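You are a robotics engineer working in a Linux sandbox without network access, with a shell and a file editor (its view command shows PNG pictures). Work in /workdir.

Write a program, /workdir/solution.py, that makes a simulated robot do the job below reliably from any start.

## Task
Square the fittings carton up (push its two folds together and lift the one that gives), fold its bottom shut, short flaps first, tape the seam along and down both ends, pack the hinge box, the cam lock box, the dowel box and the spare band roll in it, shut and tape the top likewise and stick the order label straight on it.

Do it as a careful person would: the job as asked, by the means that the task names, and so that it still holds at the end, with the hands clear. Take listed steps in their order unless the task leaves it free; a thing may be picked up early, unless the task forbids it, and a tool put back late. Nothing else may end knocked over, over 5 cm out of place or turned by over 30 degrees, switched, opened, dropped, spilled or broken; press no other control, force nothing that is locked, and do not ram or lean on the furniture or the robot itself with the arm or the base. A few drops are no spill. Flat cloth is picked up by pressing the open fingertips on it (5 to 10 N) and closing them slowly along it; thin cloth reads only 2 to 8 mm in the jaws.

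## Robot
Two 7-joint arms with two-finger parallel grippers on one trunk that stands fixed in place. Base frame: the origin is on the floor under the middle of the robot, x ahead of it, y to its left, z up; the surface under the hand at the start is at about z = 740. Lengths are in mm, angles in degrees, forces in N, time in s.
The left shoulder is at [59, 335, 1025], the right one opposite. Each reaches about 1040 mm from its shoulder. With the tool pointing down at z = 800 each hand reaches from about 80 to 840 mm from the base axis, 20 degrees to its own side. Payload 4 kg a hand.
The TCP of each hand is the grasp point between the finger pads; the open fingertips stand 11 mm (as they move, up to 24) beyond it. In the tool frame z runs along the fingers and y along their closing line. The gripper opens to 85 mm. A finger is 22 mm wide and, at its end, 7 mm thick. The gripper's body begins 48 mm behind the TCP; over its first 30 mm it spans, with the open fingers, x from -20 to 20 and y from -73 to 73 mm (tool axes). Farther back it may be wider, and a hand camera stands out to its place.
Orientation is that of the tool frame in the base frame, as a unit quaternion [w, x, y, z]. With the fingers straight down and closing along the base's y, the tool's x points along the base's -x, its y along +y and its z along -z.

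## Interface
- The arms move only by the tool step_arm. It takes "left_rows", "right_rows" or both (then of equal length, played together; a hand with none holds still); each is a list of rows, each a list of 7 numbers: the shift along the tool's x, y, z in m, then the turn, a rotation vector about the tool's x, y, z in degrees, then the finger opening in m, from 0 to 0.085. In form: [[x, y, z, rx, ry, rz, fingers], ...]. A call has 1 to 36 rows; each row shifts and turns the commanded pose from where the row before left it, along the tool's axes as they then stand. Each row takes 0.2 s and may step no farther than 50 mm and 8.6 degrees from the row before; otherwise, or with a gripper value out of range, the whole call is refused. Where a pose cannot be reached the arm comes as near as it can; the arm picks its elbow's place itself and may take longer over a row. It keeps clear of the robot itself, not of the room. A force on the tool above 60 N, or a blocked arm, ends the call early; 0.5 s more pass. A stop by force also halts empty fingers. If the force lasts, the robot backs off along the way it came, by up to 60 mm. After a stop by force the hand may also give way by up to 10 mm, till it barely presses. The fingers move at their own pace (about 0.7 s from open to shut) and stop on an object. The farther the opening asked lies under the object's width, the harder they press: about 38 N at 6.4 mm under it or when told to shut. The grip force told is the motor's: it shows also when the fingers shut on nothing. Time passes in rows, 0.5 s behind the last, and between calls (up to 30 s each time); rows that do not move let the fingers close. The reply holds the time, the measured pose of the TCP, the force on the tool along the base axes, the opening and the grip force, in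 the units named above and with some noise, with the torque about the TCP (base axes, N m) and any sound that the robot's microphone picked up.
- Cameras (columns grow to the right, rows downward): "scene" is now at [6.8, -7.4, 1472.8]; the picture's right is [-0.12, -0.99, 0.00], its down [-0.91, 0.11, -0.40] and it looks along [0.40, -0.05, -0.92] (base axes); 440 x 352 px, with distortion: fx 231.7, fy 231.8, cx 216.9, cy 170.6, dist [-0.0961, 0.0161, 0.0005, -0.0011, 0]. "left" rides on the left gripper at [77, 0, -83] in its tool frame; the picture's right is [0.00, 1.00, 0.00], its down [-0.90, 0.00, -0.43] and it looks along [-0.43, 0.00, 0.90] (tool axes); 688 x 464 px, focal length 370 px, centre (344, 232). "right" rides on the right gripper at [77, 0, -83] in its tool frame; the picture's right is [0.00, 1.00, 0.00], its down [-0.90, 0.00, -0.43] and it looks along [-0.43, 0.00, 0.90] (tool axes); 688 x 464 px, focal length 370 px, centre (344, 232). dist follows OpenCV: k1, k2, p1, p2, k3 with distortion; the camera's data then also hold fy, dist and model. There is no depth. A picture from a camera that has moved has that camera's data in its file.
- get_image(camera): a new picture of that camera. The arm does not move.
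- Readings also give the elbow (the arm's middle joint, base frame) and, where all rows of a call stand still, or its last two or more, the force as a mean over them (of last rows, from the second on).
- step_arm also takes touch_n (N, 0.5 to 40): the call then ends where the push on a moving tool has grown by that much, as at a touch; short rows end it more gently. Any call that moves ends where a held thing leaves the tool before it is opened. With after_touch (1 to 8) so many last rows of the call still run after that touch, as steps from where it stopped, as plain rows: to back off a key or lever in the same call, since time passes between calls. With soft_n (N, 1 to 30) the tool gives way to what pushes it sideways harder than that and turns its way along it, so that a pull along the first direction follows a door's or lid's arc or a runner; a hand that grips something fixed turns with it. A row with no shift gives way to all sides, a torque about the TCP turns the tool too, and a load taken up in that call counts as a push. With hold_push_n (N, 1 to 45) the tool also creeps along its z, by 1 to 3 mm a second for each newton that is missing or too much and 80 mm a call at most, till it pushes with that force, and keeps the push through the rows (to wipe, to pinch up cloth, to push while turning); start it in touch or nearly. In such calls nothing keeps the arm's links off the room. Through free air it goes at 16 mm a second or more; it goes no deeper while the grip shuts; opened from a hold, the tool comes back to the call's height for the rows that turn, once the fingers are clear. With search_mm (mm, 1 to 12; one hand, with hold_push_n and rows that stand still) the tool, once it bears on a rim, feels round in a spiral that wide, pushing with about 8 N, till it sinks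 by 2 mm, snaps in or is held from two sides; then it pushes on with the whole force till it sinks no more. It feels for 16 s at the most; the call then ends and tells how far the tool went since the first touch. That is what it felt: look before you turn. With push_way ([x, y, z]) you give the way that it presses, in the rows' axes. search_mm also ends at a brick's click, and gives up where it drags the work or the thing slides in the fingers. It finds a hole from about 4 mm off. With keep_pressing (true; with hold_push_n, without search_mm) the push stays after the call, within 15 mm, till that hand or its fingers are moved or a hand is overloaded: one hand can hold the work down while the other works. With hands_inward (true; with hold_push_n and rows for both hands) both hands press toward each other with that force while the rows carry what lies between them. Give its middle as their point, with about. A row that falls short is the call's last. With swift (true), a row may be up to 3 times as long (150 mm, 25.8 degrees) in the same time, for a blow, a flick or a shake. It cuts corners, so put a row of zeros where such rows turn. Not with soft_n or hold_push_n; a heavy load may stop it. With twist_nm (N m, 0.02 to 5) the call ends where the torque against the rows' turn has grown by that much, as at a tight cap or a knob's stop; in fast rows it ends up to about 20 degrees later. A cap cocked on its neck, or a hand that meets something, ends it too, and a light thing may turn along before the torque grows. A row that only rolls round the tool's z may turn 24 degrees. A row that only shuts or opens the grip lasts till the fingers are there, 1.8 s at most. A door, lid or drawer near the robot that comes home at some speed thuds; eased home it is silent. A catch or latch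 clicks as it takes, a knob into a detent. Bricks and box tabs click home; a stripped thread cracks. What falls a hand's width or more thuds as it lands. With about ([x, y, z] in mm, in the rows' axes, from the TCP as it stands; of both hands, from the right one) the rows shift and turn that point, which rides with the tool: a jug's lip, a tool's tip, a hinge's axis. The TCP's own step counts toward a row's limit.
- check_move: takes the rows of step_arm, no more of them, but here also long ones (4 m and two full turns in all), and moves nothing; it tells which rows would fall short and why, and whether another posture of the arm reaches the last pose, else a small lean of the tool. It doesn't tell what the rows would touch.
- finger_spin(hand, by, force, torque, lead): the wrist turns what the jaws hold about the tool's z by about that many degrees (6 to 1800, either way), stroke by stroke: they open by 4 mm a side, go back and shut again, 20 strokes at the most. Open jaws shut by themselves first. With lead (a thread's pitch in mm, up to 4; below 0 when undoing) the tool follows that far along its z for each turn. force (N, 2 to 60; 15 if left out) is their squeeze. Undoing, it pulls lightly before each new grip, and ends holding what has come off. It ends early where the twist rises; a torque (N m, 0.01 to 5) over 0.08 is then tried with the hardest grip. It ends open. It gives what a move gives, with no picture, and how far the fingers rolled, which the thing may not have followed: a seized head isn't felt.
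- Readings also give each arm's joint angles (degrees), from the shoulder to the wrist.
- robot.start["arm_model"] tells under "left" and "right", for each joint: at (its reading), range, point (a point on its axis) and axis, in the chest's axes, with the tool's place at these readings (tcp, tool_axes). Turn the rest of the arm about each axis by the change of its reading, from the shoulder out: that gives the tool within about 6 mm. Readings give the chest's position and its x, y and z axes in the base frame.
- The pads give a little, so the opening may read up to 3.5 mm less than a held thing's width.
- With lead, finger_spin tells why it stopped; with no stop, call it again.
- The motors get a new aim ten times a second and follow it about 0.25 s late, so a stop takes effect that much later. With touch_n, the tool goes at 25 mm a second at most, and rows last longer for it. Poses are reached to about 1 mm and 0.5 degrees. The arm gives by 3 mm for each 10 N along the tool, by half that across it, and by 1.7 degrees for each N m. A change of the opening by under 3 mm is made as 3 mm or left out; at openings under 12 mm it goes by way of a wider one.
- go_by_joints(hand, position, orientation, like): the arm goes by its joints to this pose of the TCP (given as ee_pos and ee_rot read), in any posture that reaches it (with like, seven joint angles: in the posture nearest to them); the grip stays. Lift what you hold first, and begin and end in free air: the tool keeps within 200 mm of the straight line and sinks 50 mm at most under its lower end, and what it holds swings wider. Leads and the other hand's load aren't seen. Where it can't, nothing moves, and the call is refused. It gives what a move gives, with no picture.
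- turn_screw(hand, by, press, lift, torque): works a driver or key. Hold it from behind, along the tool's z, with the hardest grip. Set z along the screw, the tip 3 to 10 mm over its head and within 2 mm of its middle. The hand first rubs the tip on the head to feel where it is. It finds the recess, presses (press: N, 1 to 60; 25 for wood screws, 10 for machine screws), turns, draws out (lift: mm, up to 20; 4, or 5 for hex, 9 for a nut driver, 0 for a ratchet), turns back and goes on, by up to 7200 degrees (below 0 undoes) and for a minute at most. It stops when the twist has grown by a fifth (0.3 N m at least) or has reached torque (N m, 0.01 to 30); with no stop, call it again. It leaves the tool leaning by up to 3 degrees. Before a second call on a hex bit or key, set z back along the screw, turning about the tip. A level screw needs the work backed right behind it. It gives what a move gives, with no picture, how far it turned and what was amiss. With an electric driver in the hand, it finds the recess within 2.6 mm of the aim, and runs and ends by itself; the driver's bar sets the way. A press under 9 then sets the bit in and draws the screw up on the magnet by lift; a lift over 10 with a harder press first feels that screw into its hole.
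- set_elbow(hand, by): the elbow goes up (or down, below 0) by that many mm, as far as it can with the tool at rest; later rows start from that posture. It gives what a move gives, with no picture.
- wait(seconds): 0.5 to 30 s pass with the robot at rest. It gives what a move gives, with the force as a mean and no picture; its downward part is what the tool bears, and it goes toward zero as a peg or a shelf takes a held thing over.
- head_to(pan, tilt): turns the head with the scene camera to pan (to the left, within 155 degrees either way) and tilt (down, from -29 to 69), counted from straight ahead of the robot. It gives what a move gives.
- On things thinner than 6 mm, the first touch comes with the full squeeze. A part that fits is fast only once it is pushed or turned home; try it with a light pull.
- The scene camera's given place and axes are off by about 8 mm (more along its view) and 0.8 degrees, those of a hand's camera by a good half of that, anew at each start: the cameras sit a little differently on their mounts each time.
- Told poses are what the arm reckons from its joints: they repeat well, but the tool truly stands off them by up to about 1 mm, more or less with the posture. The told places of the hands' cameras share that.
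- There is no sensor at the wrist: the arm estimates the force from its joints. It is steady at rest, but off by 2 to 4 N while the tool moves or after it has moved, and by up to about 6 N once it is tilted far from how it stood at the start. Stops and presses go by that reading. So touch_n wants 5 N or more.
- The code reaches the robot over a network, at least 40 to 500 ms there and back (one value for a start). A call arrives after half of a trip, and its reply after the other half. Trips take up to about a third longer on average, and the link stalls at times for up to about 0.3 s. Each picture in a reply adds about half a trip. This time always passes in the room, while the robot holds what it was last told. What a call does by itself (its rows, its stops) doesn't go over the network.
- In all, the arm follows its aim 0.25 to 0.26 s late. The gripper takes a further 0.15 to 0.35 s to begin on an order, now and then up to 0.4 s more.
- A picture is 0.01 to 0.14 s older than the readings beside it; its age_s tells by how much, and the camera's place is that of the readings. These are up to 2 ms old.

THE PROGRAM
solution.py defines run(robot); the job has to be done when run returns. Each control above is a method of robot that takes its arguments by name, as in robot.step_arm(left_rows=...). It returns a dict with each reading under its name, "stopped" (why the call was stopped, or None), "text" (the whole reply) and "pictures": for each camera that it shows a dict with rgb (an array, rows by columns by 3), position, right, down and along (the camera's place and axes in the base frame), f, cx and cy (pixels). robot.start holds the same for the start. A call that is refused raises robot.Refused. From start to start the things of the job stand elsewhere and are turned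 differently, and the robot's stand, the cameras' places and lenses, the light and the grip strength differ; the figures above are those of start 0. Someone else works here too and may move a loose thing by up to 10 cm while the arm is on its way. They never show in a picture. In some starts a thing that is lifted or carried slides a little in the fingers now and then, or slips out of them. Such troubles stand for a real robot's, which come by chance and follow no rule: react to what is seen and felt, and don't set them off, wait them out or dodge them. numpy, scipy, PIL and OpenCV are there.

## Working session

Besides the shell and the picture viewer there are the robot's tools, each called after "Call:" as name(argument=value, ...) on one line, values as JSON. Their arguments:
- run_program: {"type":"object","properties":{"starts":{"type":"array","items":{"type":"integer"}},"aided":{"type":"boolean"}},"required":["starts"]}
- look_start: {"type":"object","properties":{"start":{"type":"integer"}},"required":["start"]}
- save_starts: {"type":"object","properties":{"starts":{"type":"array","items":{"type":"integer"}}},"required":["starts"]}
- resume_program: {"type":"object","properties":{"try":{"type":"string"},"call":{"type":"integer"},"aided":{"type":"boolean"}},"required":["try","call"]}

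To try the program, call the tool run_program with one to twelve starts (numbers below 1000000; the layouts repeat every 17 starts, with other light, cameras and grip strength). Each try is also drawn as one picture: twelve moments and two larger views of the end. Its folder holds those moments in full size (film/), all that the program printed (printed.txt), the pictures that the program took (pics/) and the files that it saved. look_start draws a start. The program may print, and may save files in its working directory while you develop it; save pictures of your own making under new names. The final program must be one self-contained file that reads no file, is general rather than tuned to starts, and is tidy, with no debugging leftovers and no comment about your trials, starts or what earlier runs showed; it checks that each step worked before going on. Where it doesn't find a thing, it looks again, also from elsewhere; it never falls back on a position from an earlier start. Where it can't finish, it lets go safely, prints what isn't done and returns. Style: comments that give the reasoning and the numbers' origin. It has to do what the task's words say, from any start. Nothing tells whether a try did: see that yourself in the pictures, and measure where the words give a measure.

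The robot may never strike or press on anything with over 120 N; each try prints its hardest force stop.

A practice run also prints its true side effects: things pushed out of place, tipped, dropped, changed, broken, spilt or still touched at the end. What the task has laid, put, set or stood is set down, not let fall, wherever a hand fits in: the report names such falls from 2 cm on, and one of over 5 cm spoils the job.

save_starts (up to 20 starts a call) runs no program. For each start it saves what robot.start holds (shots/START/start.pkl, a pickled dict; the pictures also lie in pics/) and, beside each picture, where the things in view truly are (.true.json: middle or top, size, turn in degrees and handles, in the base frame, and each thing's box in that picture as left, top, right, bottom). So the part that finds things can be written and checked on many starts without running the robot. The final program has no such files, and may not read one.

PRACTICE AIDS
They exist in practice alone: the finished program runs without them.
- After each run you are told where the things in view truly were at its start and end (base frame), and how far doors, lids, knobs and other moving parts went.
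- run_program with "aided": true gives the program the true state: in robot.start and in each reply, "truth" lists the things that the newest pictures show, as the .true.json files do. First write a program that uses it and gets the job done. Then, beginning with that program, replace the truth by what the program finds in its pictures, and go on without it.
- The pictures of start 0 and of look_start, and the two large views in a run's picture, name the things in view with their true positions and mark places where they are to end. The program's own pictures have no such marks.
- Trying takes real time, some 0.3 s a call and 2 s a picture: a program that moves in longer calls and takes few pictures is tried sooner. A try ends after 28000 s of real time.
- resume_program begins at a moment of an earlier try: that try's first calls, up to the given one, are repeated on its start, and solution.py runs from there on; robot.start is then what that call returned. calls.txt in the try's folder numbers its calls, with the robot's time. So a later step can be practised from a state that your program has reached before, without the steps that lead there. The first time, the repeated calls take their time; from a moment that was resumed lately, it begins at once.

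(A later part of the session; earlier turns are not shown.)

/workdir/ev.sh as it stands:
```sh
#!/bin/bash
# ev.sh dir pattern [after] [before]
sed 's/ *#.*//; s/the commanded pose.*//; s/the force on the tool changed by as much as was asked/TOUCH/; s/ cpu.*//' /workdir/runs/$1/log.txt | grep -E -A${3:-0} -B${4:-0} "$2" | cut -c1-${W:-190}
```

Call:
run_program(starts=[3,7,4,9,16,1,11,253], aided=true)

```text
start 3: the program ran to its end; ended at 620 s after 253 calls; force stops 0; side effects: none; picture: runs/074_start3/film.png
truly, at the start (base frame, mm): fittings carton middle [543.0, 94.0, 742.0], turned -115.0 degrees; hinge box middle [621.0, 279.0, 757.0], turned -155.0 degrees; fittings carton inside top [505.0, 112.0, 818.0], turned -115.0 degrees; cam lock box middle [577.0, 385.0, 755.0], turned 93.0 degrees; dowel box middle [428.0, 321.0, 756.0], turned -18.0 degrees; spare band roll middle [471.0, 446.0, 751.0], turned -24.0 degrees; order label middle [438.0, -446.0, 815.0], turned -92.0 degrees; fittings carton back wall middle [480.0, -42.0, 751.0], turned to 178.0 degrees (shut 90.0, open 0.0); fittings carton back bottom flap middle [402.0, -6.0, 751.0], turned to 0.0 degrees (shut 90.0, open 0.0); fittings carton back top flap middle [559.0, -78.0, 751.0], turned to 0.0 degrees (shut 90.0, open 0.0); fittings carton front bottom flap middle [464.0, 130.0, 742.0], turned to 0.0 degrees (shut 90.0, open 0.0); fittings carton left wall middle [558.0, 126.0, 748.0], turned to 2.0 degrees (shut 90.0, open 0.0); fittings carton front top flap middle [621.0, 58.0, 742.0], turned to 0.0 degrees (shut 90.0, open 0.0); fittings carton left bottom flap middle [483.0, 161.0, 748.0], turned to 0.0 degrees (shut 90.0, open 0.0); fittings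 carton left top flap middle [632.0, 92.0, 748.0], turned to 0.0 degrees (shut 90.0, open 0.0); red tape gun middle [568.0, -270.0, 769.0], turned 15.0 degrees
truly, at the end (base frame, mm): fittings carton middle [525.0, 83.0, 864.0], turned -15.0 degrees; hinge box middle [636.0, 476.0, 757.0], turned -180.0 degrees; fittings carton inside top [545.0, 157.0, 906.0], turned -15.0 degrees; cam lock box middle [577.0, 385.0, 755.0], turned 93.0 degrees; dowel box middle [419.0, 344.0, 756.0], turned 0.0 degrees; spare band roll middle [471.0, 446.0, 751.0], turned -24.0 degrees; order label middle [438.0, -446.0, 815.0], turned -92.0 degrees; fittings carton back bottom flap middle [554.0, 195.0, 912.0], turned to 90.3 degrees (shut 90.0, open 0.0); fittings carton left bottom flap middle [473.0, 176.0, 908.0], turned to 90.0 degrees (shut 90.0, open 0.0); fittings carton back wall middle [564.0, 232.0, 864.0], turned to 90.0 degrees (shut 90.0, open 0.0); fittings carton left wall middle [436.0, 186.0, 864.0], turned to 90.0 degrees (shut 90.0, open 0.0); fittings carton front bottom flap middle [535.0, 120.0, 912.0], turned to 90.3 degrees (shut 90.0, open 0.0); order label dispenser middle [489.0, -448.0, 777.0], turned -92.0 degrees; fittings carton back top flap middle [564.0, 231.0, 778.0], turned to 0.6 degrees (shut 90.0, open 0.0); fittings carton left top flap middle [436.0, 186.0, 782.0], turned to 0.0 degrees (shut 90.0, open 0.0); red tape gun middle [570.0, -270.0, 769.0], turned 14.0 degrees
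truly, parts that move: fittings carton back wall turns from 90 (shut) to 0 (open) degrees: 178 at the start, 45 to 178 on the way, 90 at the end; fittings carton back bottom flap turns from 90 (shut) to 0 (open) degrees: 0 at the start, 0 to 90.3 on the way, 90.3 at the end; fittings carton back top flap turns from 90 (shut) to 0 (open) degrees: 0 at the start, 0 to 0.8 on the way, 0.6 at the end; fittings carton front bottom flap turns from 90 (shut) to 0 (open) degrees: 0 at the start, 0 to 90.6 on the way, 90.3 at the end; fittings carton left wall turns from 90 (shut) to 0 (open) degrees: 2 at the start, 2 to 135 on the way, 90 at the end; fittings carton front top flap turns from 90 (shut) to 0 (open) degrees: 0 at the start, -0.6 to 5 on the way, 1 at the end; fittings carton left bottom flap turns from 90 (shut) to 0 (open) degrees: 0 at the start, 0 to 133.3 on the way, 90 at the end; fittings carton left top flap turns from 90 (shut) to 0 (open) degrees: 0 at the start, 0 to 0 on the way, 0 at the end
The carton is packed, taped and labelled.

start 7: the program ran to its end; ended at 695 s after 283 calls; force stops 0; side effects: none; picture: runs/074_start7/film.png
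truly, at the start (base frame, mm): fittings carton middle [572.0, 152.0, 742.0], turned -93.0 degrees; hinge box middle [675.0, 403.0, 757.0], turned -143.0 degrees; fittings carton inside top [530.0, 154.0, 818.0], turned -93.0 degrees; cam lock box middle [534.0, 429.0, 755.0], turned 67.0 degrees; dowel box middle [538.0, 318.0, 756.0], turned 161.0 degrees; spare band roll middle [861.0, 281.0, 751.0], turned 56.0 degrees; order label middle [546.0, -393.0, 815.0], turned -82.0 degrees; fittings carton back bottom flap middle [478.0, 7.0, 751.0], turned to 0.0 degrees (shut 90.0, open 0.0); fittings carton left bottom flap middle [492.0, 192.0, 748.0], turned to 0.0 degrees (shut 90.0, open 0.0); fittings carton left wall middle [574.0, 187.0, 748.0], turned to 2.0 degrees (shut 90.0, open 0.0); fittings carton back wall middle [564.0, 2.0, 751.0], turned to 178.0 degrees (shut 90.0, open 0.0); fittings carton left top flap middle [656.0, 183.0, 748.0], turned to 0.0 degrees (shut 90.0, open 0.0); fittings carton front bottom flap middle [486.0, 157.0, 742.0], turned to 0.0 degrees (shut 90.0, open 0.0); fittings carton front top flap middle [658.0, 147.0, 742.0], turned to 0.0 degrees (shut 90.0, open 0.0); fittings carton back top flap middle [650.0, -2.0, 751.0], turned to 0.0 degrees (shut 90.0, open 0.0); red tape gun middle [618.0, -245.0, 769.0], turned 0.0 degrees
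truly, at the end (base frame, mm): fittings carton middle [590.0, 66.0, 864.0], turned -19.0 degrees; hinge box middle [675.0, 403.0, 757.0], turned -143.0 degrees; fittings carton inside top [615.0, 139.0, 906.0], turned -19.0 degrees; cam lock box middle [534.0, 429.0, 755.0], turned 67.0 degrees; dowel box middle [506.0, 540.0, 756.0], turned -180.0 degrees; spare band roll middle [861.0, 281.0, 751.0], turned 56.0 degrees; order label middle [546.0, -393.0, 815.0], turned -82.0 degrees; fittings carton left bottom flap middle [546.0, 162.0, 908.0], turned to 90.0 degrees (shut 90.0, open 0.0); fittings carton back bottom flap middle [630.0, 175.0, 912.0], turned to 90.3 degrees (shut 90.0, open 0.0); fittings carton left wall middle [510.0, 175.0, 864.0], turned to 89.1 degrees (shut 90.0, open 0.0); fittings carton back wall middle [642.0, 211.0, 864.0], turned to 90.9 degrees (shut 90.0, open 0.0); order label dispenser middle [596.0, -386.0, 777.0], turned -82.0 degrees; fittings carton front bottom flap middle [602.0, 102.0, 912.0], turned to 90.3 degrees (shut 90.0, open 0.0); fittings carton left top flap middle [510.0, 175.0, 782.0], turned to -0.0 degrees (shut 90.0, open 0.0); red tape gun middle [619.0, -244.0, 769.0], turned 0.0 degrees; fittings carton back top flap middle [642.0, 210.0, 778.0], turned to 0.9 degrees (shut 90.0, open 0.0)
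truly, parts that move: fittings carton back bottom flap turns from 90 (shut) to 0 (open) degrees: 0 at the start, 0 to 90.3 on the way, 90.3 at the end; fittings carton left bottom flap turns from 90 (shut) to 0 (open) degrees: 0 at the start, 0 to 127.2 on the way, 90 at the end; fittings carton left wall turns from 90 (shut) to 0 (open) degrees: 2 at the start, 2 to 135 on the way, 89.1 at the end; fittings carton back wall turns from 90 (shut) to 0 (open) degrees: 178 at the start, 45 to 178 on the way, 90.9 at the end; fittings carton left top flap turns from 90 (shut) to 0 (open) degrees: 0 at the start, 0 to 0 on the way, -0 at the end; fittings carton front bottom flap turns from 90 (shut) to 0 (open) degrees: 0 at the start, 0 to 90.6 on the way, 90.3 at the end; fittings carton front top flap turns from 90 (shut) to 0 (open) degrees: 0 at the start, -1.1 to 2.6 on the way, 0.8 at the end; fittings carton back top flap turns from 90 (shut) to 0 (open) degrees: 0 at the start, -0.7 to 0.9 on the way, 0.9 at the end
Trying to tape the bottom: the tape gun slipped out of the fingers.
The carton is packed, taped and labelled.

start 4: the program ran to its end; ended at 554 s after 208 calls; force stops 0; side effects: none; picture: runs/074_start4/film.png
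truly, at the start (base frame, mm): fittings carton middle [629.0, 211.0, 742.0], turned -83.0 degrees; hinge box middle [844.0, 366.0, 757.0], turned -37.0 degrees; fittings carton inside top [587.0, 206.0, 818.0], turned -83.0 degrees; cam lock box middle [747.0, 531.0, 755.0], turned 127.0 degrees; dowel box middle [624.0, 387.0, 756.0], turned -2.0 degrees; spare band roll middle [651.0, 558.0, 751.0], turned 14.0 degrees; order label middle [643.0, -290.0, 815.0], turned -121.0 degrees; fittings carton back bottom flap middle [561.0, 52.0, 751.0], turned to 0.0 degrees (shut 90.0, open 0.0); fittings carton right bottom flap middle [569.0, 18.0, 744.0], turned to -0.0 degrees (shut 90.0, open 0.0); fittings carton front bottom flap middle [544.0, 201.0, 742.0], turned to 0.0 degrees (shut 90.0, open 0.0); fittings carton left bottom flap middle [543.0, 236.0, 748.0], turned to 0.0 degrees (shut 90.0, open 0.0); fittings carton back wall middle [647.0, 62.0, 751.0], turned to 178.0 degrees (shut 90.0, open 0.0); fittings carton left wall middle [625.0, 246.0, 748.0], turned to 2.0 degrees (shut 90.0, open 0.0); fittings carton left top flap middle [707.0, 256.0, 748.0], turned to 0.0 degrees (shut 90.0, open 0.0); fittings carton front top flap middle [715.0, 221.0, 742.0], turned to 0.0 degrees (shut 90.0, open 0.0)
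truly, at the end (base frame, mm): fittings carton middle [616.0, 61.0, 864.0], turned -14.0 degrees; hinge box middle [844.0, 366.0, 757.0], turned -37.0 degrees; fittings carton inside top [635.0, 135.0, 906.0], turned -14.0 degrees; cam lock box middle [747.0, 531.0, 755.0], turned 127.0 degrees; dowel box middle [566.0, 628.0, 756.0], turned 0.0 degrees; spare band roll middle [651.0, 558.0, 751.0], turned 14.0 degrees; order label middle [643.0, -290.0, 815.0], turned -121.0 degrees; fittings carton left bottom flap middle [561.0, 156.0, 908.0], turned to 90.0 degrees (shut 90.0, open 0.0); fittings carton back bottom flap middle [639.0, 174.0, 912.0], turned to 90.3 degrees (shut 90.0, open 0.0); fittings carton left wall middle [524.0, 164.0, 864.0], turned to 92.0 degrees (shut 90.0, open 0.0); fittings carton back wall middle [649.0, 211.0, 864.0], turned to 88.0 degrees (shut 90.0, open 0.0); order label dispenser middle [686.0, -316.0, 777.0], turned -121.0 degrees; fittings carton front bottom flap middle [626.0, 98.0, 912.0], turned to 90.2 degrees (shut 90.0, open 0.0); fittings carton left top flap middle [524.0, 164.0, 782.0], turned to -0.0 degrees (shut 90.0, open 0.0); fittings carton back top flap middle [649.0, 211.0, 778.0], turned to 0.7 degrees (shut 90.0, open 0.0); red tape gun middle [713.0, -134.0, 769.0], turned -4.0 degrees
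truly, parts that move: fittings carton back bottom flap turns from 90 (shut) to 0 (open) degrees: 0 at the start, 0 to 90.3 on the way, 90.3 at the end; fittings carton right bottom flap turns from 90 (shut) to 0 (open) degrees: -0 at the start, -0 to 130 on the way, 90 at the end; fittings carton front bottom flap turns from 90 (shut) to 0 (open) degrees: 0 at the start, -0.1 to 90.4 on the way, 90.2 at the end; fittings carton left bottom flap turns from 90 (shut) to 0 (open) degrees: 0 at the start, 0 to 124 on the way, 90 at the end; fittings carton back wall turns from 90 (shut) to 0 (open) degrees: 178 at the start, 45 to 178 on the way, 88 at the end; fittings carton left wall turns from 90 (shut) to 0 (open) degrees: 2 at the start, 2 to 135 on the way, 92 at the end; fittings carton left top flap turns from 90 (shut) to 0 (open) degrees: 0 at the start, 0 to 0 on the way, -0 at the end; fittings carton front top flap turns from 90 (shut) to 0 (open) degrees: 0 at the start, -1 to 4.3 on the way, 0.9 at the end
Trying to square the carton up: the dowel box slipped out of the fingers.
The carton is packed, taped and labelled.

start 9: the program ran to its end; ended at 477 s after 190 calls; force stops 0; side effects: none; picture: runs/074_start9/film.png
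truly, at the start (base frame, mm): fittings carton middle [685.0, 230.0, 742.0], turned -94.0 degrees; hinge box middle [732.0, 509.0, 757.0], turned 8.0 degrees; fittings carton inside top [643.0, 233.0, 818.0], turned -94.0 degrees; cam lock box middle [624.0, 459.0, 755.0], turned -88.0 degrees; dowel box middle [540.0, 439.0, 756.0], turned -41.0 degrees; spare band roll middle [541.0, 608.0, 751.0], turned -155.0 degrees; order label middle [733.0, -338.0, 815.0], turned -76.0 degrees; fittings carton left bottom flap middle [605.0, 271.0, 748.0], turned to 0.0 degrees (shut 90.0, open 0.0); fittings carton right bottom flap middle [591.0, 51.0, 744.0], turned to -0.0 degrees (shut 90.0, open 0.0); fittings carton front bottom flap middle [599.0, 236.0, 742.0], turned to 0.0 degrees (shut 90.0, open 0.0); fittings carton back bottom flap middle [589.0, 86.0, 751.0], turned to 0.0 degrees (shut 90.0, open 0.0); fittings carton left wall middle [687.0, 265.0, 748.0], turned to 2.0 degrees (shut 90.0, open 0.0)
truly, at the end (base frame, mm): fittings carton middle [602.0, 81.0, 864.0], turned -15.0 degrees; hinge box middle [732.0, 509.0, 757.0], turned 8.0 degrees; fittings carton inside top [622.0, 156.0, 906.0], turned -15.0 degrees; cam lock box middle [624.0, 459.0, 755.0], turned -88.0 degrees; dowel box middle [540.0, 439.0, 756.0], turned -41.0 degrees; spare band roll middle [541.0, 608.0, 751.0], turned -155.0 degrees; order label middle [733.0, -338.0, 815.0], turned -76.0 degrees; fittings carton left bottom flap middle [551.0, 175.0, 908.0], turned to 90.0 degrees (shut 90.0, open 0.0); fittings carton back bottom flap middle [632.0, 193.0, 912.0], turned to 90.3 degrees (shut 90.0, open 0.0); fittings carton left wall middle [514.0, 185.0, 864.0],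 turned to 89.8 degrees (shut 90.0, open 0.0); fittings carton back wall middle [642.0, 230.0, 864.0], turned to 90.2 degrees (shut 90.0, open 0.0); fittings carton front bottom flap middle [612.0, 118.0, 912.0], turned to 90.3 degrees (shut 90.0, open 0.0); fittings carton left top flap middle [514.0, 185.0, 782.0], turned to -0.0 degrees (shut 90.0, open 0.0); fittings carton back top flap middle [641.0, 229.0, 778.0], turned to 1.1 degrees (shut 90.0, open 0.0); red tape gun middle [666.0, -151.0, 769.0], turned -9.0 degrees; order label dispenser middle [782.0, -326.0, 777.0], turned -76.0 degrees
truly, parts that move: fittings carton left bottom flap turns from 90 (shut) to 0 (open) degrees: 0 at the start, 0 to 128.4 on the way, 90 at the end; fittings carton right bottom flap turns from 90 (shut) to 0 (open) degrees: -0 at the start, -0 to 127 on the way, 90 at the end; fittings carton front bottom flap turns from 90 (shut) to 0 (open) degrees: 0 at the start, 0 to 90.6 on the way, 90.3 at the end; fittings carton back bottom flap turns from 90 (shut) to 0 (open) degrees: 0 at the start, 0 to 90.3 on the way, 90.3 at the end; fittings carton left wall turns from 90 (shut) to 0 (open) degrees: 2 at the start, 2 to 135 on the way, 89.8 at the end; fittings carton left top flap turns from 90 (shut) to 0 (open) degrees: 0 at the start, 0 to 0 on the way, -0 at the end; fittings carton back wall turns from 90 (shut) to 0 (open) degrees: 178 at the start, 45 to 178 on the way, 90.2 at the end; fittings carton back top flap turns from 90 (shut) to 0 (open) degrees: 0 at the start, 0 to 1.1 on the way, 1.1 at the end
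The carton is packed, taped and labelled.

start 16: the program ran to its end; ended at 570 s after 241 calls; force stops 0; side effects: none; picture: runs/074_start16/film.png
truly, at the start (base frame, mm): fittings carton middle [468.0, 90.0, 742.0], turned -96.0 degrees; hinge box middle [650.0, 325.0, 757.0], turned 80.0 degrees; fittings carton inside top [427.0, 95.0, 818.0], turned -96.0 degrees; cam lock box middle [494.0, 353.0, 755.0], turned -93.0 degrees; dowel box middle [401.0, 311.0, 756.0], turned -26.0 degrees; spare band roll middle [453.0, 476.0, 751.0], turned 177.0 degrees; order label middle [472.0, -420.0, 815.0], turned -97.0 degrees; fittings carton back wall middle [453.0, -59.0, 751.0], turned to 178.0 degrees (shut 90.0, open 0.0); fittings carton back top flap middle [539.0, -68.0, 751.0], turned to 0.0 degrees (shut 90.0, open 0.0); fittings carton back bottom flap middle [367.0, -50.0, 751.0], turned to 0.0 degrees (shut 90.0, open 0.0); fittings carton left bottom flap middle [390.0, 134.0, 748.0], turned to 0.0 degrees (shut 90.0, open 0.0); fittings carton left wall middle [472.0, 125.0, 748.0], turned to 2.0 degrees (shut 90.0, open 0.0); red tape gun middle [539.0, -265.0, 769.0], turned -6.0 degrees; fittings carton left top flap middle [554.0, 117.0, 748.0], turned to 0.0 degrees (shut 90.0, open 0.0); fittings carton front bottom flap middle [383.0, 99.0, 742.0], turned to 0.0 degrees (shut 90.0, open 0.0); fittings carton front top flap middle [554.0, 82.0, 742.0], turned to 0.0 degrees (shut 90.0, open 0.0)
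truly, at the end (base frame, mm): fittings carton middle [542.0, 101.0, 864.0], turned -10.0 degrees; hinge box middle [567.0, 516.0, 757.0], turned 0.0 degrees; fittings carton inside top [554.0, 177.0, 906.0], turned -10.0 degrees; cam lock box middle [528.0, 408.0, 755.0], turned -180.0 degrees; dowel box middle [401.0, 311.0, 756.0], turned -26.0 degrees; spare band roll middle [453.0, 476.0, 751.0], turned 177.0 degrees; order label middle [472.0, -420.0, 815.0], turned -97.0 degrees; fittings carton back bottom flap middle [563.0, 215.0, 912.0], turned to 90.3 degrees (shut 90.0, open 0.0); fittings carton left bottom flap middle [483.0, 189.0, 908.0], turned to 90.0 degrees (shut 90.0, open 0.0); fittings carton back wall middle [569.0, 253.0, 864.0], turned to 90.9 degrees (shut 90.0, open 0.0); fittings carton left wall middle [445.0, 196.0, 864.0], turned to 89.1 degrees (shut 90.0, open 0.0); fittings carton front bottom flap middle [548.0, 139.0, 912.0], turned to 90.3 degrees (shut 90.0, open 0.0); order label dispenser middle [522.0, -427.0, 777.0], turned -97.0 degrees; fittings carton back top flap middle [569.0, 253.0, 778.0], turned to 0.3 degrees (shut 90.0, open 0.0); red tape gun middle [541.0, -268.0, 769.0], turned -6.0 degrees; fittings carton left top flap middle [445.0, 196.0, 782.0], turned to -0.0 degrees (shut 90.0, open 0.0)
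truly, parts that move: fittings carton back wall turns from 90 (shut) to 0 (open) degrees: 178 at the start, 45 to 178 on the way, 90.9 at the end; fittings carton back top flap turns from 90 (shut) to 0 (open) degrees: 0 at the start, -0.9 to 0.3 on the way, 0.3 at the end; fittings carton back bottom flap turns from 90 (shut) to 0 (open) degrees: 0 at the start, 0 to 90.3 on the way, 90.3 at the end; fittings carton left bottom flap turns from 90 (shut) to 0 (open) degrees: 0 at the start, 0 to 128.9 on the way, 90 at the end; fittings carton left wall turns from 90 (shut) to 0 (open) degrees: 2 at the start, 2 to 135 on the way, 89.1 at the end; fittings carton left top flap turns from 90 (shut) to 0 (open) degrees: 0 at the start, 0 to 0 on the way, -0 at the end; fittings carton front bottom flap turns from 90 (shut) to 0 (open) degrees: 0 at the start, 0 to 90.5 on the way, 90.3 at the end; fittings carton front top flap turns from 90 (shut) to 0 (open) degrees: 0 at the start, -0.5 to 3.6 on the way, 1.2 at the end
The carton is packed, taped and labelled.

start 1: the program ran to its end; ended at 604 s after 243 calls; force stops 0; side effects: none; picture: runs/074_start1/film.png
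truly, at the start (base frame, mm): fittings carton middle [520.0, 139.0, 742.0], turned -33.0 degrees; hinge box middle [747.0, 512.0, 757.0], turned 147.0 degrees; fittings carton inside top [497.0, 104.0, 818.0], turned -33.0 degrees; cam lock box middle [571.0, 311.0, 755.0], turned 144.0 degrees; dowel box middle [563.0, 412.0, 756.0], turned -104.0 degrees; spare band roll middle [613.0, 569.0, 751.0], turned 129.0 degrees; order label middle [489.0, -318.0, 815.0], turned -114.0 degrees; fittings carton left top flap middle [535.0, 227.0, 748.0], turned to 0.0 degrees (shut 90.0, open 0.0); fittings carton left bottom flap middle [446.0, 89.0, 748.0], turned to 0.0 degrees (shut 90.0, open 0.0); fittings carton front bottom flap middle [473.0, 66.0, 742.0], turned to 0.0 degrees (shut 90.0, open 0.0); fittings carton front top flap middle [567.0, 211.0, 742.0], turned to 0.0 degrees (shut 90.0, open 0.0); red tape gun middle [557.0, -135.0, 769.0], turned 7.0 degrees; fittings carton back bottom flap middle [599.0, -15.0, 751.0], turned to 0.0 degrees (shut 90.0, open 0.0); fittings carton left wall middle [490.0, 158.0, 748.0], turned to 2.0 degrees (shut 90.0, open 0.0); fittings carton back wall middle [646.0, 58.0, 751.0], turned to 178.0 degrees (shut 90.0, open 0.0)
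truly, at the end (base frame, mm): fittings carton middle [575.0, 101.0, 864.0], turned -15.0 degrees; hinge box middle [747.0, 512.0, 757.0], turned 147.0 degrees; fittings carton inside top [595.0, 175.0, 906.0], turned -15.0 degrees; cam lock box middle [473.0, 536.0, 755.0], turned 180.0 degrees; dowel box middle [472.0, 632.0, 756.0], turned 180.0 degrees; spare band roll middle [613.0, 569.0, 751.0], turned 129.0 degrees; order label middle [489.0, -318.0, 815.0], turned -114.0 degrees; fittings carton left bottom flap middle [524.0, 194.0, 908.0], turned to 90.0 degrees (shut 90.0, open 0.0); fittings carton back bottom flap middle [605.0, 212.0, 912.0], turned to 90.3 degrees (shut 90.0, open 0.0); fittings carton back wall middle [615.0, 249.0, 864.0], turned to 90.1 degrees (shut 90.0, open 0.0); fittings carton left wall middle [487.0, 204.0, 864.0], turned to 89.9 degrees (shut 90.0, open 0.0); order label dispenser middle [535.0, -339.0, 777.0], turned -114.0 degrees; fittings carton front bottom flap middle [585.0, 138.0, 912.0], turned to 90.3 degrees (shut 90.0, open 0.0); fittings carton back top flap middle [615.0, 249.0, 778.0], turned to 0.2 degrees (shut 90.0, open 0.0); fittings carton left top flap middle [487.0, 204.0, 782.0], turned to -0.0 degrees (shut 90.0, open 0.0); red tape gun middle [558.0, -134.0, 769.0], turned 7.0 degrees
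truly, parts that move: fittings carton left top flap turns from 90 (shut) to 0 (open) degrees: 0 at the start, 0 to 0 on the way, -0 at the end; fittings carton left bottom flap turns from 90 (shut) to 0 (open) degrees: 0 at the start, 0 to 133.1 on the way, 90 at the end; fittings carton front bottom flap turns from 90 (shut) to 0 (open) degrees: 0 at the start, 0 to 90.6 on the way, 90.3 at the end; fittings carton front top flap turns from 90 (shut) to 0 (open) degrees: 0 at the start, -0.5 to 5.9 on the way, 1.6 at the end; fittings carton back bottom flap turns from 90 (shut) to 0 (open) degrees: 0 at the start, 0 to 90.3 on the way, 90.3 at the end; fittings carton left wall turns from 90 (shut) to 0 (open) degrees: 2 at the start, 2 to 135 on the way, 89.9 at the end; fittings carton back wall turns from 90 (shut) to 0 (open) degrees: 178 at the start, 45 to 178 on the way, 90.1 at the end; fittings carton back top flap turns from 90 (shut) to 0 (open) degrees: 0 at the start, -0.9 to 0.4 on the way, 0.2 at the end
The carton is packed, taped and labelled.

start 11: the program ran to its end; ended at 547 s after 212 calls; force stops 0; side effects: none; picture: runs/074_start11/film.png
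truly, at the start (base frame, mm): fittings carton middle [631.0, 148.0, 742.0], turned -89.0 degrees; hinge box middle [779.0, 408.0, 757.0], turned 142.0 degrees; fittings carton inside top [589.0, 148.0, 818.0], turned -89.0 degrees; cam lock box middle [645.0, 463.0, 755.0], turned -108.0 degrees; dowel box middle [577.0, 328.0, 756.0], turned 143.0 degrees; spare band roll middle [497.0, 513.0, 751.0], turned 25.0 degrees; order label middle [698.0, -332.0, 815.0], turned -94.0 degrees; fittings carton back bottom flap middle [547.0, -3.0, 751.0], turned to 0.0 degrees (shut 90.0, open 0.0); fittings carton back wall middle [633.0, -2.0, 751.0], turned to 178.0 degrees (shut 90.0, open 0.0); red tape gun middle [647.0, -178.0, 769.0], turned -4.0 degrees; fittings carton left bottom flap middle [548.0, 182.0, 748.0], turned to 0.0 degrees (shut 90.0, open 0.0); fittings carton front bottom flap middle [544.0, 147.0, 742.0], turned to 0.0 degrees (shut 90.0, open 0.0); fittings carton left wall middle [630.0, 183.0, 748.0], turned to 2.0 degrees (shut 90.0, open 0.0); fittings carton back top flap middle [720.0, 0.0, 751.0], turned to 0.0 degrees (shut 90.0, open 0.0); fittings carton left top flap middle [712.0, 185.0, 748.0], turned to 0.0 degrees (shut 90.0, open 0.0)
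truly, at the end (base frame, mm): fittings carton middle [582.0, 64.0, 864.0], turned -20.0 degrees; hinge box middle [779.0, 408.0, 757.0], turned 142.0 degrees; fittings carton inside top [609.0, 136.0, 906.0], turned -20.0 degrees; cam lock box middle [645.0, 463.0, 755.0], turned -108.0 degrees; dowel box middle [524.0, 408.0, 756.0], turned -180.0 degrees; spare band roll middle [497.0, 513.0, 751.0], turned 25.0 degrees; order label middle [698.0, -332.0, 815.0], turned -94.0 degrees; fittings carton left bottom flap middle [539.0, 161.0, 908.0], turned to 90.0 degrees (shut 90.0, open 0.0); fittings carton back bottom flap middle [621.0, 172.0, 912.0], turned to 90.3 degrees (shut 90.0, open 0.0); fittings carton left wall middle [503.0, 174.0, 864.0], turned to 90.2 degrees (shut 90.0, open 0.0); fittings carton back wall middle [634.0, 208.0, 864.0], turned to 89.8 degrees (shut 90.0, open 0.0); fittings carton front bottom flap middle [595.0, 99.0, 912.0], turned to 90.3 degrees (shut 90.0, open 0.0); fittings carton left top flap middle [503.0, 174.0, 782.0], turned to -0.0 degrees (shut 90.0, open 0.0); red tape gun middle [647.0, -178.0, 769.0], turned -4.0 degrees; order label dispenser middle [748.0, -336.0, 777.0], turned -94.0 degrees; fittings carton front top flap middle [583.0, 64.0, 778.0], turned to 1.0 degrees (shut 90.0, open 0.0)
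truly, parts that move: fittings carton back bottom flap turns from 90 (shut) to 0 (open) degrees: 0 at the start, 0 to 90.3 on the way, 90.3 at the end; fittings carton back wall turns from 90 (shut) to 0 (open) degrees: 178 at the start, 45 to 178 on the way, 89.8 at the end; fittings carton left bottom flap turns from 90 (shut) to 0 (open) degrees: 0 at the start, 0 to 127.2 on the way, 90 at the end; fittings carton front bottom flap turns from 90 (shut) to 0 (open) degrees: 0 at the start, 0 to 90.6 on the way, 90.3 at the end; fittings carton left wall turns from 90 (shut) to 0 (open) degrees: 2 at the start, 2 to 135 on the way, 90.2 at the end; fittings carton back top flap turns from 90 (shut) to 0 (open) degrees: 0 at the start, 0 to 1.1 on the way, 1 at the end; fittings carton left top flap turns from 90 (shut) to 0 (open) degrees: 0 at the start, 0 to 0 on the way, -0 at the end; fittings carton front top flap turns from 90 (shut) to 0 (open) degrees: 0 at the start, -1.2 to 6.6 on the way, 1 at the end
Trying to square the carton up: the dowel box is not in the fingers.
The carton is packed, taped and labelled.

start 253: the program ran to its end; ended at 788 s after 280 calls; force stops 0; side effects: none; picture: runs/074_start253/film.png
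truly, at the start (base frame, mm): fittings carton middle [528.0, 55.0, 742.0], turned -87.0 degrees; hinge box middle [788.0, 189.0, 757.0], turned 3.0 degrees; fittings carton inside top [485.0, 53.0, 818.0], turned -87.0 degrees; cam lock box middle [637.0, 233.0, 755.0], turned -61.0 degrees; dowel box middle [769.0, 91.0, 756.0], turned -174.0 degrees; spare band roll middle [527.0, 336.0, 751.0], turned 178.0 degrees; order label middle [555.0, -514.0, 815.0], turned -71.0 degrees; fittings carton back wall middle [535.0, -95.0, 751.0], turned to 178.0 degrees (shut 90.0, open 0.0); fittings carton back bottom flap middle [449.0, -99.0, 751.0], turned to 0.0 degrees (shut 90.0, open 0.0); fittings carton back top flap middle [621.0, -90.0, 751.0], turned to 0.0 degrees (shut 90.0, open 0.0); fittings carton front bottom flap middle [441.0, 51.0, 742.0], turned to 0.0 degrees (shut 90.0, open 0.0); fittings carton front top flap middle [614.0, 60.0, 742.0], turned to 0.0 degrees (shut 90.0, open 0.0); fittings carton left wall middle [526.0, 90.0, 748.0], turned to 2.0 degrees (shut 90.0, open 0.0); fittings carton left bottom flap middle [443.0, 86.0, 748.0], turned to 0.0 degrees (shut 90.0, open 0.0); red tape gun middle [652.0, -331.0, 769.0], turned 1.0 degrees; fittings carton left top flap middle [608.0, 94.0, 748.0], turned to 0.0 degrees (shut 90.0, open 0.0)
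truly, at the end (base frame, mm): fittings carton middle [592.0, 64.0, 864.0], turned -20.0 degrees; hinge box middle [724.0, 416.0, 757.0], turned -180.0 degrees; fittings carton inside top [617.0, 137.0, 906.0], turned -20.0 degrees; cam lock box middle [604.0, 428.0, 755.0], turned 180.0 degrees; dowel box middle [794.0, 320.0, 756.0], turned -180.0 degrees; spare band roll middle [509.0, 416.0, 751.0], turned 177.0 degrees; order label middle [555.0, -514.0, 815.0], turned -71.0 degrees; fittings carton left bottom flap middle [548.0, 162.0, 908.0], turned to 90.0 degrees (shut 90.0, open 0.0); fittings carton back bottom flap middle [630.0, 173.0, 912.0], turned to 90.3 degrees (shut 90.0, open 0.0); fittings carton left wall middle [512.0, 175.0, 864.0], turned to 90.0 degrees (shut 90.0, open 0.0); fittings carton back wall middle [643.0, 209.0, 864.0], turned to 90.0 degrees (shut 90.0, open 0.0); fittings carton front bottom flap middle [604.0, 100.0, 912.0], turned to 90.3 degrees (shut 90.0, open 0.0); fittings carton left top flap middle [512.0, 175.0, 782.0], turned to 0.0 degrees (shut 90.0, open 0.0); order label dispenser middle [603.0, -498.0, 777.0], turned -71.0 degrees; fittings carton back top flap middle [643.0, 209.0, 778.0], turned to 0.7 degrees (shut 90.0, open 0.0); red tape gun middle [655.0, -332.0, 769.0], turned 1.0 degrees
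truly, parts that move: fittings carton back wall turns from 90 (shut) to 0 (open) degrees: 178 at the start, 45 to 178 on the way, 90 at the end; fittings carton back bottom flap turns from 90 (shut) to 0 (open) degrees: 0 at the start, 0 to 90.3 on the way, 90.3 at the end; fittings carton back top flap turns from 90 (shut) to 0 (open) degrees: 0 at the start, -0.1 to 1.7 on the way, 0.7 at the end; fittings carton front bottom flap turns from 90 (shut) to 0 (open) degrees: 0 at the start, 0 to 90.6 on the way, 90.3 at the end; fittings carton front top flap turns from 90 (shut) to 0 (open) degrees: 0 at the start, -0.2 to 5.5 on the way, 1.3 at the end; fittings carton left wall turns from 90 (shut) to 0 (open) degrees: 2 at the start, 2 to 135 on the way, 90 at the end; fittings carton left bottom flap turns from 90 (shut) to 0 (open) degrees: 0 at the start, 0 to 124.6 on the way, 90 at the end; fittings carton left top flap turns from 90 (shut) to 0 (open) degrees: 0 at the start, 0 to 0 on the way, 0 at the end
The carton is packed, taped and labelled.
```

```bash
cd /workdir && for s in 3 7 4 9 16 1 11 253; do echo -n "$s: "; grep -E "true gun|-> tape_seam|-> seam_cov|-> pick_gun" runs/074_start$s/log.txt | sed 's/.*turn //; s/  -> //' | tr '\n' ' '; echo; done; W=170 ./ev.sh 074_start7 "^!! Try" 0 7 | sed 's/| [0-9].*//'; W=150 ./ev.sh 074_start11 "^!! Try" 8 7 | sed 's/| [0-9].*//'
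```

```text
3: -0.1 -2.9 -3.7 tape_seam True -7.9 seam_covered True 
7: -0.3 pick_gun_up True -0.2 0.8 0.7 tape_seam True -0.8 seam_covered True 
4: -0.4 -0.1 -0.2 tape_seam True -2.1 seam_covered True 
9: -0.2 -0.0 -0.4 tape_seam True 0.0 seam_covered True 
16: 0.2 0.9 0.3 tape_seam True 0.8 seam_covered True 
1: -0.3 -0.1 0.8 tape_seam True -0.5 seam_covered True 
11: 0.2 0.6 1.3 tape_seam True 0.4 seam_covered True 
253: -0.0 -1.7 -1.4 tape_seam True -42.4 seam_covered True 
162 take_gun:1497  r[579 -263 778] e[-0 -0 1] F[1 2 0] g50/0 
163 take_gun:1498  r[578 -263 777] e[-0 -1 0] F[-0 2 -0] g22/24 
  fit slide [0 -0 0] -0.0 [0.3 0.  0.4 0.7] 99.1 117
  -> gun_slide [0.3 0.  0.4]
  true gun: dx 0.5 z at centre 0.3 turn -0.3
  lift right 0 0 True
166 lift_gun:1510 SLIPPED stopped in row 11 (right hand): the held thing left the tool; 
!! Trying to tape the bottom: the tape gun slipped out of the fingers.
  see dowel  1.0 l sh [100] [576 328 740] y-37.1   moved [-0 1] 0 err [-1 0] -0.1
24 take_good:1812  l[576 328 827] e[-0 -0 0] F[0 -2 -0] g71/0 
  see dowel  1.0 l sh [100] [576 328 740] y-37.1   moved [-0 0] 0 err [-1 0] -0.1
26 take_good:1814  l[576 328 772] e[0 -0 0] F[-0 -0 0] g71/0 
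27 take_good:1818  l[577 328 772] e[0 -0 0] F[-0 -0 0] g41/0 
28 take_good:1819  
29 take_good:1821  l[577 328 772] e[0 -0 0] F[-0 -0 0] g71/0 
!! Trying to square the carton up: the dowel box is not in the fingers.
30 let_go:2396  r[488 -336 1113] e[0 -0 1] F[-0 -1 1] g85/0 
31 let_go:2396  l[575 329 1096] e[-1 1 1] F[1 -1 -1] g71/0 
32 let_go:2397  l[499 385 1080] e[-1 1 -0] F[-0 -2 -2] g71/0 
33 let_go:2400  r[500 -336 1081] e[-0 -0 1] F[-1 -3 0] g85/0 
34 vantages:1085  l[635 402 1083] e[0 -0 0] F[-2 -2 -1] g85/0 r[634 -306 1084] e[0 -0 0] F[-2 -2 -1] g85/0 
  see carton 0.9 l+r+s sh [94 94 94 29 11 20 36 3 26 9] [631 73 740] y-88.7 form 0  moved [-0 -0] -0 err [42 -75] 0.3
  see tape g 0.7 l+r+s sh [66 66 4 11 17] [607 -194 740] y-4.0   moved [0 -1] 0 err [0 -1] -0.0
  see hinge  0.9 l+r+s sh [91] [778 408 740] y-37.8   moved [0 0] 0 err [-1 0] 0.2
```

```bash
cd /workdir && W=130 ./ev.sh 074_start11 "see dowel" | sed -n '3,6p'; W=150 ./ev.sh 074_start7 "  fallen"; sed -n '/^def take_good/,/^def carrying_height/p' src/skills.py; ./mk.sh core eyes skills job; awk 'length>132' solution.py | wc -l; diff solution.py solution_071.bak | grep '^<' | cut -c1-140
```

```text
  see dowel  1.0 l sh [100] [576 328 740] y-37.1   moved [-0 1] 0 err [-1 0] -0.1
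--
  see dowel  1.0 l sh [100] [576 328 740] y-37.1   moved [-0 0] 0 err [-1 0] -0.1
--
  fallen True near [658 -216 775] sh [61 61 61 61 61] [560 -203 740] y-29 [29 -1 -1] true [603 -206 769] y-29 t0
def take_good(body, eyes, name):
    def hover(_):
        _, grip, above = pick_poses(body, eyes, name, eyes.others(name))
        return {LEFT: [above, grip]}

    def close(_):
        return {LEFT: shifted(pick_poses(body, eyes, name, eyes.others(name))[1], 55 * Z)}

    approach(body, eyes, name, hover, LEFT, close=close)
    grip = shifted(body.aim[LEFT], -55 * Z)
    body.feel(left=grip)
    expect(body.lag(LEFT)[2] < 5, f'the fingers came down on the {name}')
    # 4 mm under its width is firm and does not dent a box; the roll is up to 3 mm out of round.
    length, width, _ = good_size(eyes, name)
    body.grip(LEFT, width - (7 if length == width else 4))
    body.wait(.5)
    if body.now['left_grip_force'] < 5:
        body.grip(LEFT, grip[2])
        raise Trouble(f'the {name} is not in the fingers')
    body.hold(LEFT, name)
    body.move(left=[shifted(grip[:2], 55 * Z), body.arm[LEFT].within_reach(shifted(grip[:2], carrying_height(eyes) * Z))], mm=25)


def carrying_height(eyes):
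0
<         self.grasp, self.sagged = None, False   # how the gun is held; whether it has ever turned far in the jaws
<         self.heard = ''                         # the sounds of late
<     """A grip of about 20 N may not hold it level. If it has sagged before, it is tipped on edge while the table still bears
<     its nose, which halves the moment about the closing line; the pitch keeps the hand over the label dispenser."""
<     def tipping(gun):
<         stances = ((8, 12), (16, 26), (24, 42), (30, 58)) if body.sagged else ()
<         return [USUAL.pose(gun, *FallenGun.on_table(pitch, roll).values) for pitch, roll in stances]
< 
<         return {RIGHT: [body.arm[RIGHT].within_reach((*USUAL.laying(gun, 240), 50)), USUAL.laying(gun), *tipping(gun)]}
<     lift_gun(body, eyes, RIGHT, USUAL, tipping(gun))
< def lift_gun(body, eyes, hand, grasp, tipping=()):
<     body.grasp, pose = grasp, tipping[-1] if tipping else body.aim[hand]
<     body.move(mm=10, deg=5, rest=0, **{hand: [*tipping, shifted(pose, 30 * Z)]})
<         if seen is None or abs(seen[0]) > 15 or abs(seen[2]) > 13:
<             body.sagged = True
<             raise Trouble('the tape gun has slid in the fingers')
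<             gun, (_, pitch, roll) = eyes.place[GUN], eyes.model[GUN].values
<             if gun.near(self.gun_home, 20, 10) and gun.u @ self.gun_home.u > 0 and abs(pitch) < 5 and abs(wrap(roll)) < 15:
<                 eyes.note(GUN, gun, GUN_MODEL)      # it lies flat there, as well as the fit can tell
<             elif pick_gun_up(body, eyes):
```

```bash
cd /workdir && grep "see dowel" runs/074_start11/log.txt | sed -n '4,5p' | cut -c1-120; cp solution.py solution_075.bak; cp -r src src_075; grep -n "open(\|pickle\|truth" solution.py | head
```

```text
  see dowel  0.7 l+r+s sh [5 63 11 34 69 26 35 33 28 7 0 0 0 0 0] [645 335 740] y-34.2   moved [69 7] 3 err [-2 -3] 0.8 
  see dowel  1.0 l sh [100] [647 338 740] y-35.0   moved [2 3] -1 err [0 0] -0.0 cpu 0.0
```

Call:
run_program(starts=[260,261,262,263,264,265,266,267,268,269,270,271])

```text
start 260: the program ran to its end; ended at 1266 s after 535 calls; force stops 0; side effects: none; picture: runs/075_start260/film.png
truly, at the start (base frame, mm): fittings carton middle [515.0, 65.0, 742.0], turned -90.0 degrees; hinge box middle [670.0, 341.0, 757.0], turned -20.0 degrees; fittings carton inside top [473.0, 65.0, 818.0], turned -90.0 degrees; cam lock box middle [541.0, 293.0, 755.0], turned 177.0 degrees; dowel box middle [457.0, 289.0, 756.0], turned 104.0 degrees; spare band roll middle [473.0, 387.0, 751.0], turned -56.0 degrees; order label middle [552.0, -450.0, 815.0], turned -90.0 degrees; fittings carton back bottom flap middle [429.0, -85.0, 751.0], turned to 0.0 degrees (shut 90.0, open 0.0); fittings carton back wall middle [515.0, -85.0, 751.0], turned to 178.0 degrees (shut 90.0, open 0.0); fittings carton front bottom flap middle [429.0, 65.0, 742.0], turned to 0.0 degrees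 (shut 90.0, open 0.0); fittings carton back top flap middle [601.0, -85.0, 751.0], turned to 0.0 degrees (shut 90.0, open 0.0); fittings carton left bottom flap middle [433.0, 100.0, 748.0], turned to 0.0 degrees (shut 90.0, open 0.0); fittings carton left wall middle [515.0, 100.0, 748.0], turned to 2.0 degrees (shut 90.0, open 0.0); fittings carton front top flap middle [601.0, 65.0, 742.0], turned to 0.0 degrees (shut 90.0, open 0.0); fittings carton left top flap middle [597.0, 100.0, 748.0], turned to 0.0 degrees (shut 90.0, open 0.0); red tape gun middle [538.0, -295.0, 769.0], turned 0.0 degrees
truly, at the end (base frame, mm): fittings carton middle [544.0, 254.0, 790.0], turned -10.0 degrees; order label middle [539.0, 222.0, 840.0], turned -100.0 degrees; fittings carton front top flap middle [537.0, 216.0, 838.0], turned to 90.3 degrees (shut 90.0, open 0.0); fittings carton left top flap middle [458.0, 191.0, 834.0], turned to 90.0 degrees (shut 90.0, open 0.0); fittings carton back top flap middle [524.0, 140.0, 838.0], turned to 90.2 degrees (shut 90.0, open 0.0); order label dispenser middle [602.0, -450.0, 777.0], turned -90.0 degrees; fittings carton left wall middle [420.0, 197.0, 790.0], turned to 90.0 degrees (shut 90.0, open 0.0); red tape gun middle [540.0, -293.0, 769.0], turned 0.0 degrees; fittings carton back wall middle [517.0, 102.0, 790.0], turned to 90.0 degrees (shut 90.0, open 0.0)
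truly, parts that move: fittings carton back bottom flap turns from 90 (shut) to 0 (open) degrees: 0 at the start, 0 to 90.3 on the way, 90 at the end; fittings carton back wall turns from 90 (shut) to 0 (open) degrees: 178 at the start, 45 to 178 on the way, 90 at the end; fittings carton front bottom flap turns from 90 (shut) to 0 (open) degrees: 0 at the start, 0 to 90.6 on the way, 90 at the end; fittings carton back top flap turns from 90 (shut) to 0 (open) degrees: 0 at the start, -1.1 to 90.6 on the way, 90.2 at the end; fittings carton left bottom flap turns from 90 (shut) to 0 (open) degrees: 0 at the start, 0 to 126.6 on the way, 89.7 at the end; fittings carton left wall turns from 90 (shut) to 0 (open) degrees: 2 at the start, 2 to 135 on the way, 90 at the end; fittings carton front top flap turns from 90 (shut) to 0 (open) degrees: 0 at the start, -0.9 to 90.3 on the way, 90.3 at the end; fittings carton left top flap turns from 90 (shut) to 0 (open) degrees: 0 at the start, 0 to 127.2 on the way, 90 at the end
The carton is packed, taped and labelled.

start 261: the program ran to its end; ended at 1360 s after 558 calls; force stops 0; side effects: none; picture: runs/075_start261/film.png
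truly, at the start (base frame, mm): fittings carton middle [622.0, 161.0, 742.0], turned -85.0 degrees; hinge box middle [733.0, 573.0, 757.0], turned -28.0 degrees; fittings carton inside top [581.0, 158.0, 818.0], turned -85.0 degrees; cam lock box middle [801.0, 186.0, 755.0], turned 51.0 degrees; dowel box middle [619.0, 356.0, 756.0], turned -68.0 degrees; spare band roll middle [515.0, 408.0, 751.0], turned 169.0 degrees; order label middle [542.0, -347.0, 815.0], turned -100.0 degrees; fittings carton left bottom flap middle [537.0, 189.0, 748.0], turned to 0.0 degrees (shut 90.0, open 0.0); fittings carton left wall middle [620.0, 196.0, 748.0], turned to 2.0 degrees (shut 90.0, open 0.0); fittings carton front bottom flap middle [536.0, 154.0, 742.0], turned to 0.0 degrees (shut 90.0, open 0.0); fittings carton back bottom flap middle [549.0, 5.0, 751.0], turned to 0.0 degrees (shut 90.0, open 0.0); fittings carton left top flap middle [702.0, 203.0, 748.0], turned to 0.0 degrees (shut 90.0, open 0.0); fittings carton front top flap middle [709.0, 168.0, 742.0], turned to 0.0 degrees (shut 90.0, open 0.0); fittings carton back wall middle [635.0, 12.0, 751.0], turned to 178.0 degrees (shut 90.0, open 0.0); red tape gun middle [610.0, -174.0, 769.0], turned 5.0 degrees
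truly, at the end (base frame, mm): fittings carton middle [614.0, 253.0, 790.0], turned -15.0 degrees; order label middle [606.0, 221.0, 840.0], turned -106.0 degrees; fittings carton left top flap middle [523.0, 198.0, 834.0], turned to 90.0 degrees (shut 90.0, open 0.0); fittings carton front top flap middle [604.0, 216.0, 838.0], turned to 90.3 degrees (shut 90.0, open 0.0); order label dispenser middle [591.0, -356.0, 777.0], turned -100.0 degrees; fittings carton left wall middle [486.0, 207.0, 790.0], turned to 89.6 degrees (shut 90.0, open 0.0); fittings carton back top flap middle [585.0, 141.0, 838.0], turned to 90.2 degrees (shut 90.0, open 0.0); red tape gun middle [613.0, -174.0, 769.0], turned 5.0 degrees; fittings carton back wall middle [575.0, 104.0, 790.0], turned to 90.4 degrees (shut 90.0, open 0.0)
truly, parts that move: fittings carton left bottom flap turns from 90 (shut) to 0 (open) degrees: 0 at the start, 0 to 132.3 on the way, 89.7 at the end; fittings carton left wall turns from 90 (shut) to 0 (open) degrees: 2 at the start, 2 to 135 on the way, 89.6 at the end; fittings carton front bottom flap turns from 90 (shut) to 0 (open) degrees: 0 at the start, 0 to 90.6 on the way, 90 at the end; fittings carton back bottom flap turns from 90 (shut) to 0 (open) degrees: 0 at the start, 0 to 90.3 on the way, 90 at the end; fittings carton left top flap turns from 90 (shut) to 0 (open) degrees: 0 at the start, 0 to 127.1 on the way, 90 at the end; fittings carton front top flap turns from 90 (shut) to 0 (open) degrees: 0 at the start, -0.7 to 90.3 on the way, 90.3 at the end; fittings carton back wall turns from 90 (shut) to 0 (open) degrees: 178 at the start, 45 to 178 on the way, 90.4 at the end; fittings carton back top flap turns from 90 (shut) to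 0 (open) degrees: 0 at the start, -0.9 to 90.6 on the way, 90.2 at the end
Trying to pack it and fold the short top flaps: the spare band roll is not in the fingers.
The carton is packed, taped and labelled.

start 262: the program ran to its end; ended at 1245 s after 520 calls; force stops 0; side effects: none; picture: runs/075_start262/film.png
truly, at the start (base frame, mm): fittings carton middle [572.0, 152.0, 742.0], turned -93.0 degrees; hinge box middle [675.0, 403.0, 757.0], turned -143.0 degrees; fittings carton inside top [530.0, 155.0, 818.0], turned -93.0 degrees; cam lock box middle [534.0, 429.0, 755.0], turned 67.0 degrees; dowel box middle [538.0, 319.0, 756.0], turned 161.0 degrees; spare band roll middle [861.0, 282.0, 751.0], turned 56.0 degrees; order label middle [546.0, -393.0, 815.0], turned -82.0 degrees; fittings carton back bottom flap middle [478.0, 7.0, 751.0], turned to 0.0 degrees (shut 90.0, open 0.0); fittings carton left wall middle [574.0, 187.0, 748.0], turned to 2.0 degrees (shut 90.0, open 0.0); fittings carton back wall middle [564.0, 3.0, 751.0], turned to 178.0 degrees (shut 90.0, open 0.0); fittings carton left bottom flap middle [492.0, 192.0, 748.0], turned to 0.0 degrees (shut 90.0, open 0.0); fittings carton left top flap middle [656.0, 183.0, 748.0], turned to 0.0 degrees (shut 90.0, open 0.0); fittings carton front bottom flap middle [486.0, 157.0, 742.0], turned to 0.0 degrees (shut 90.0, open 0.0); fittings carton front top flap middle [658.0, 148.0, 742.0], turned to 0.0 degrees (shut 90.0, open 0.0); fittings carton back top flap middle [650.0, -2.0, 751.0], turned to 0.0 degrees (shut 90.0, open 0.0); red tape gun middle [618.0, -245.0, 769.0], turned 0.0 degrees
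truly, at the end (base frame, mm): fittings carton middle [633.0, 233.0, 790.0], turned -15.0 degrees; order label middle [628.0, 201.0, 840.0], turned -106.0 degrees; fittings carton left top flap middle [543.0, 178.0, 834.0], turned to 90.0 degrees (shut 90.0, open 0.0); fittings carton front top flap middle [624.0, 196.0, 838.0], turned to 90.3 degrees (shut 90.0, open 0.0); order label dispenser middle [596.0, -386.0, 777.0], turned -82.0 degrees; fittings carton left wall middle [506.0, 188.0, 790.0], turned to 89.4 degrees (shut 90.0, open 0.0); fittings carton back top flap middle [605.0, 121.0, 838.0], turned to 90.2 degrees (shut 90.0, open 0.0); red tape gun middle [621.0, -245.0, 769.0], turned 0.0 degrees; fittings carton back wall middle [595.0, 84.0, 790.0], turned to 90.6 degrees (shut 90.0, open 0.0)
truly, parts that move: fittings carton back bottom flap turns from 90 (shut) to 0 (open) degrees: 0 at the start, 0 to 90.3 on the way, 90 at the end; fittings carton left wall turns from 90 (shut) to 0 (open) degrees: 2 at the start, 2 to 135 on the way, 89.4 at the end; fittings carton back wall turns from 90 (shut) to 0 (open) degrees: 178 at the start, 45 to 178 on the way, 90.6 at the end; fittings carton left bottom flap turns from 90 (shut) to 0 (open) degrees: 0 at the start, 0 to 130.9 on the way, 89.7 at the end; fittings carton left top flap turns from 90 (shut) to 0 (open) degrees: 0 at the start, 0 to 126.1 on the way, 90 at the end; fittings carton front bottom flap turns from 90 (shut) to 0 (open) degrees: 0 at the start, 0 to 90.6 on the way, 90 at the end; fittings carton front top flap turns from 90 (shut) to 0 (open) degrees: 0 at the start, -1 to 90.3 on the way, 90.3 at the end; fittings carton back top flap turns from 90 (shut) to 0 (open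) degrees: 0 at the start, -0.3 to 90.6 on the way, 90.2 at the end
The carton is packed, taped and labelled.

start 263: the program ran to its end; ended at 1386 s after 601 calls; force stops 0; side effects: none; picture: runs/075_start263/film.png
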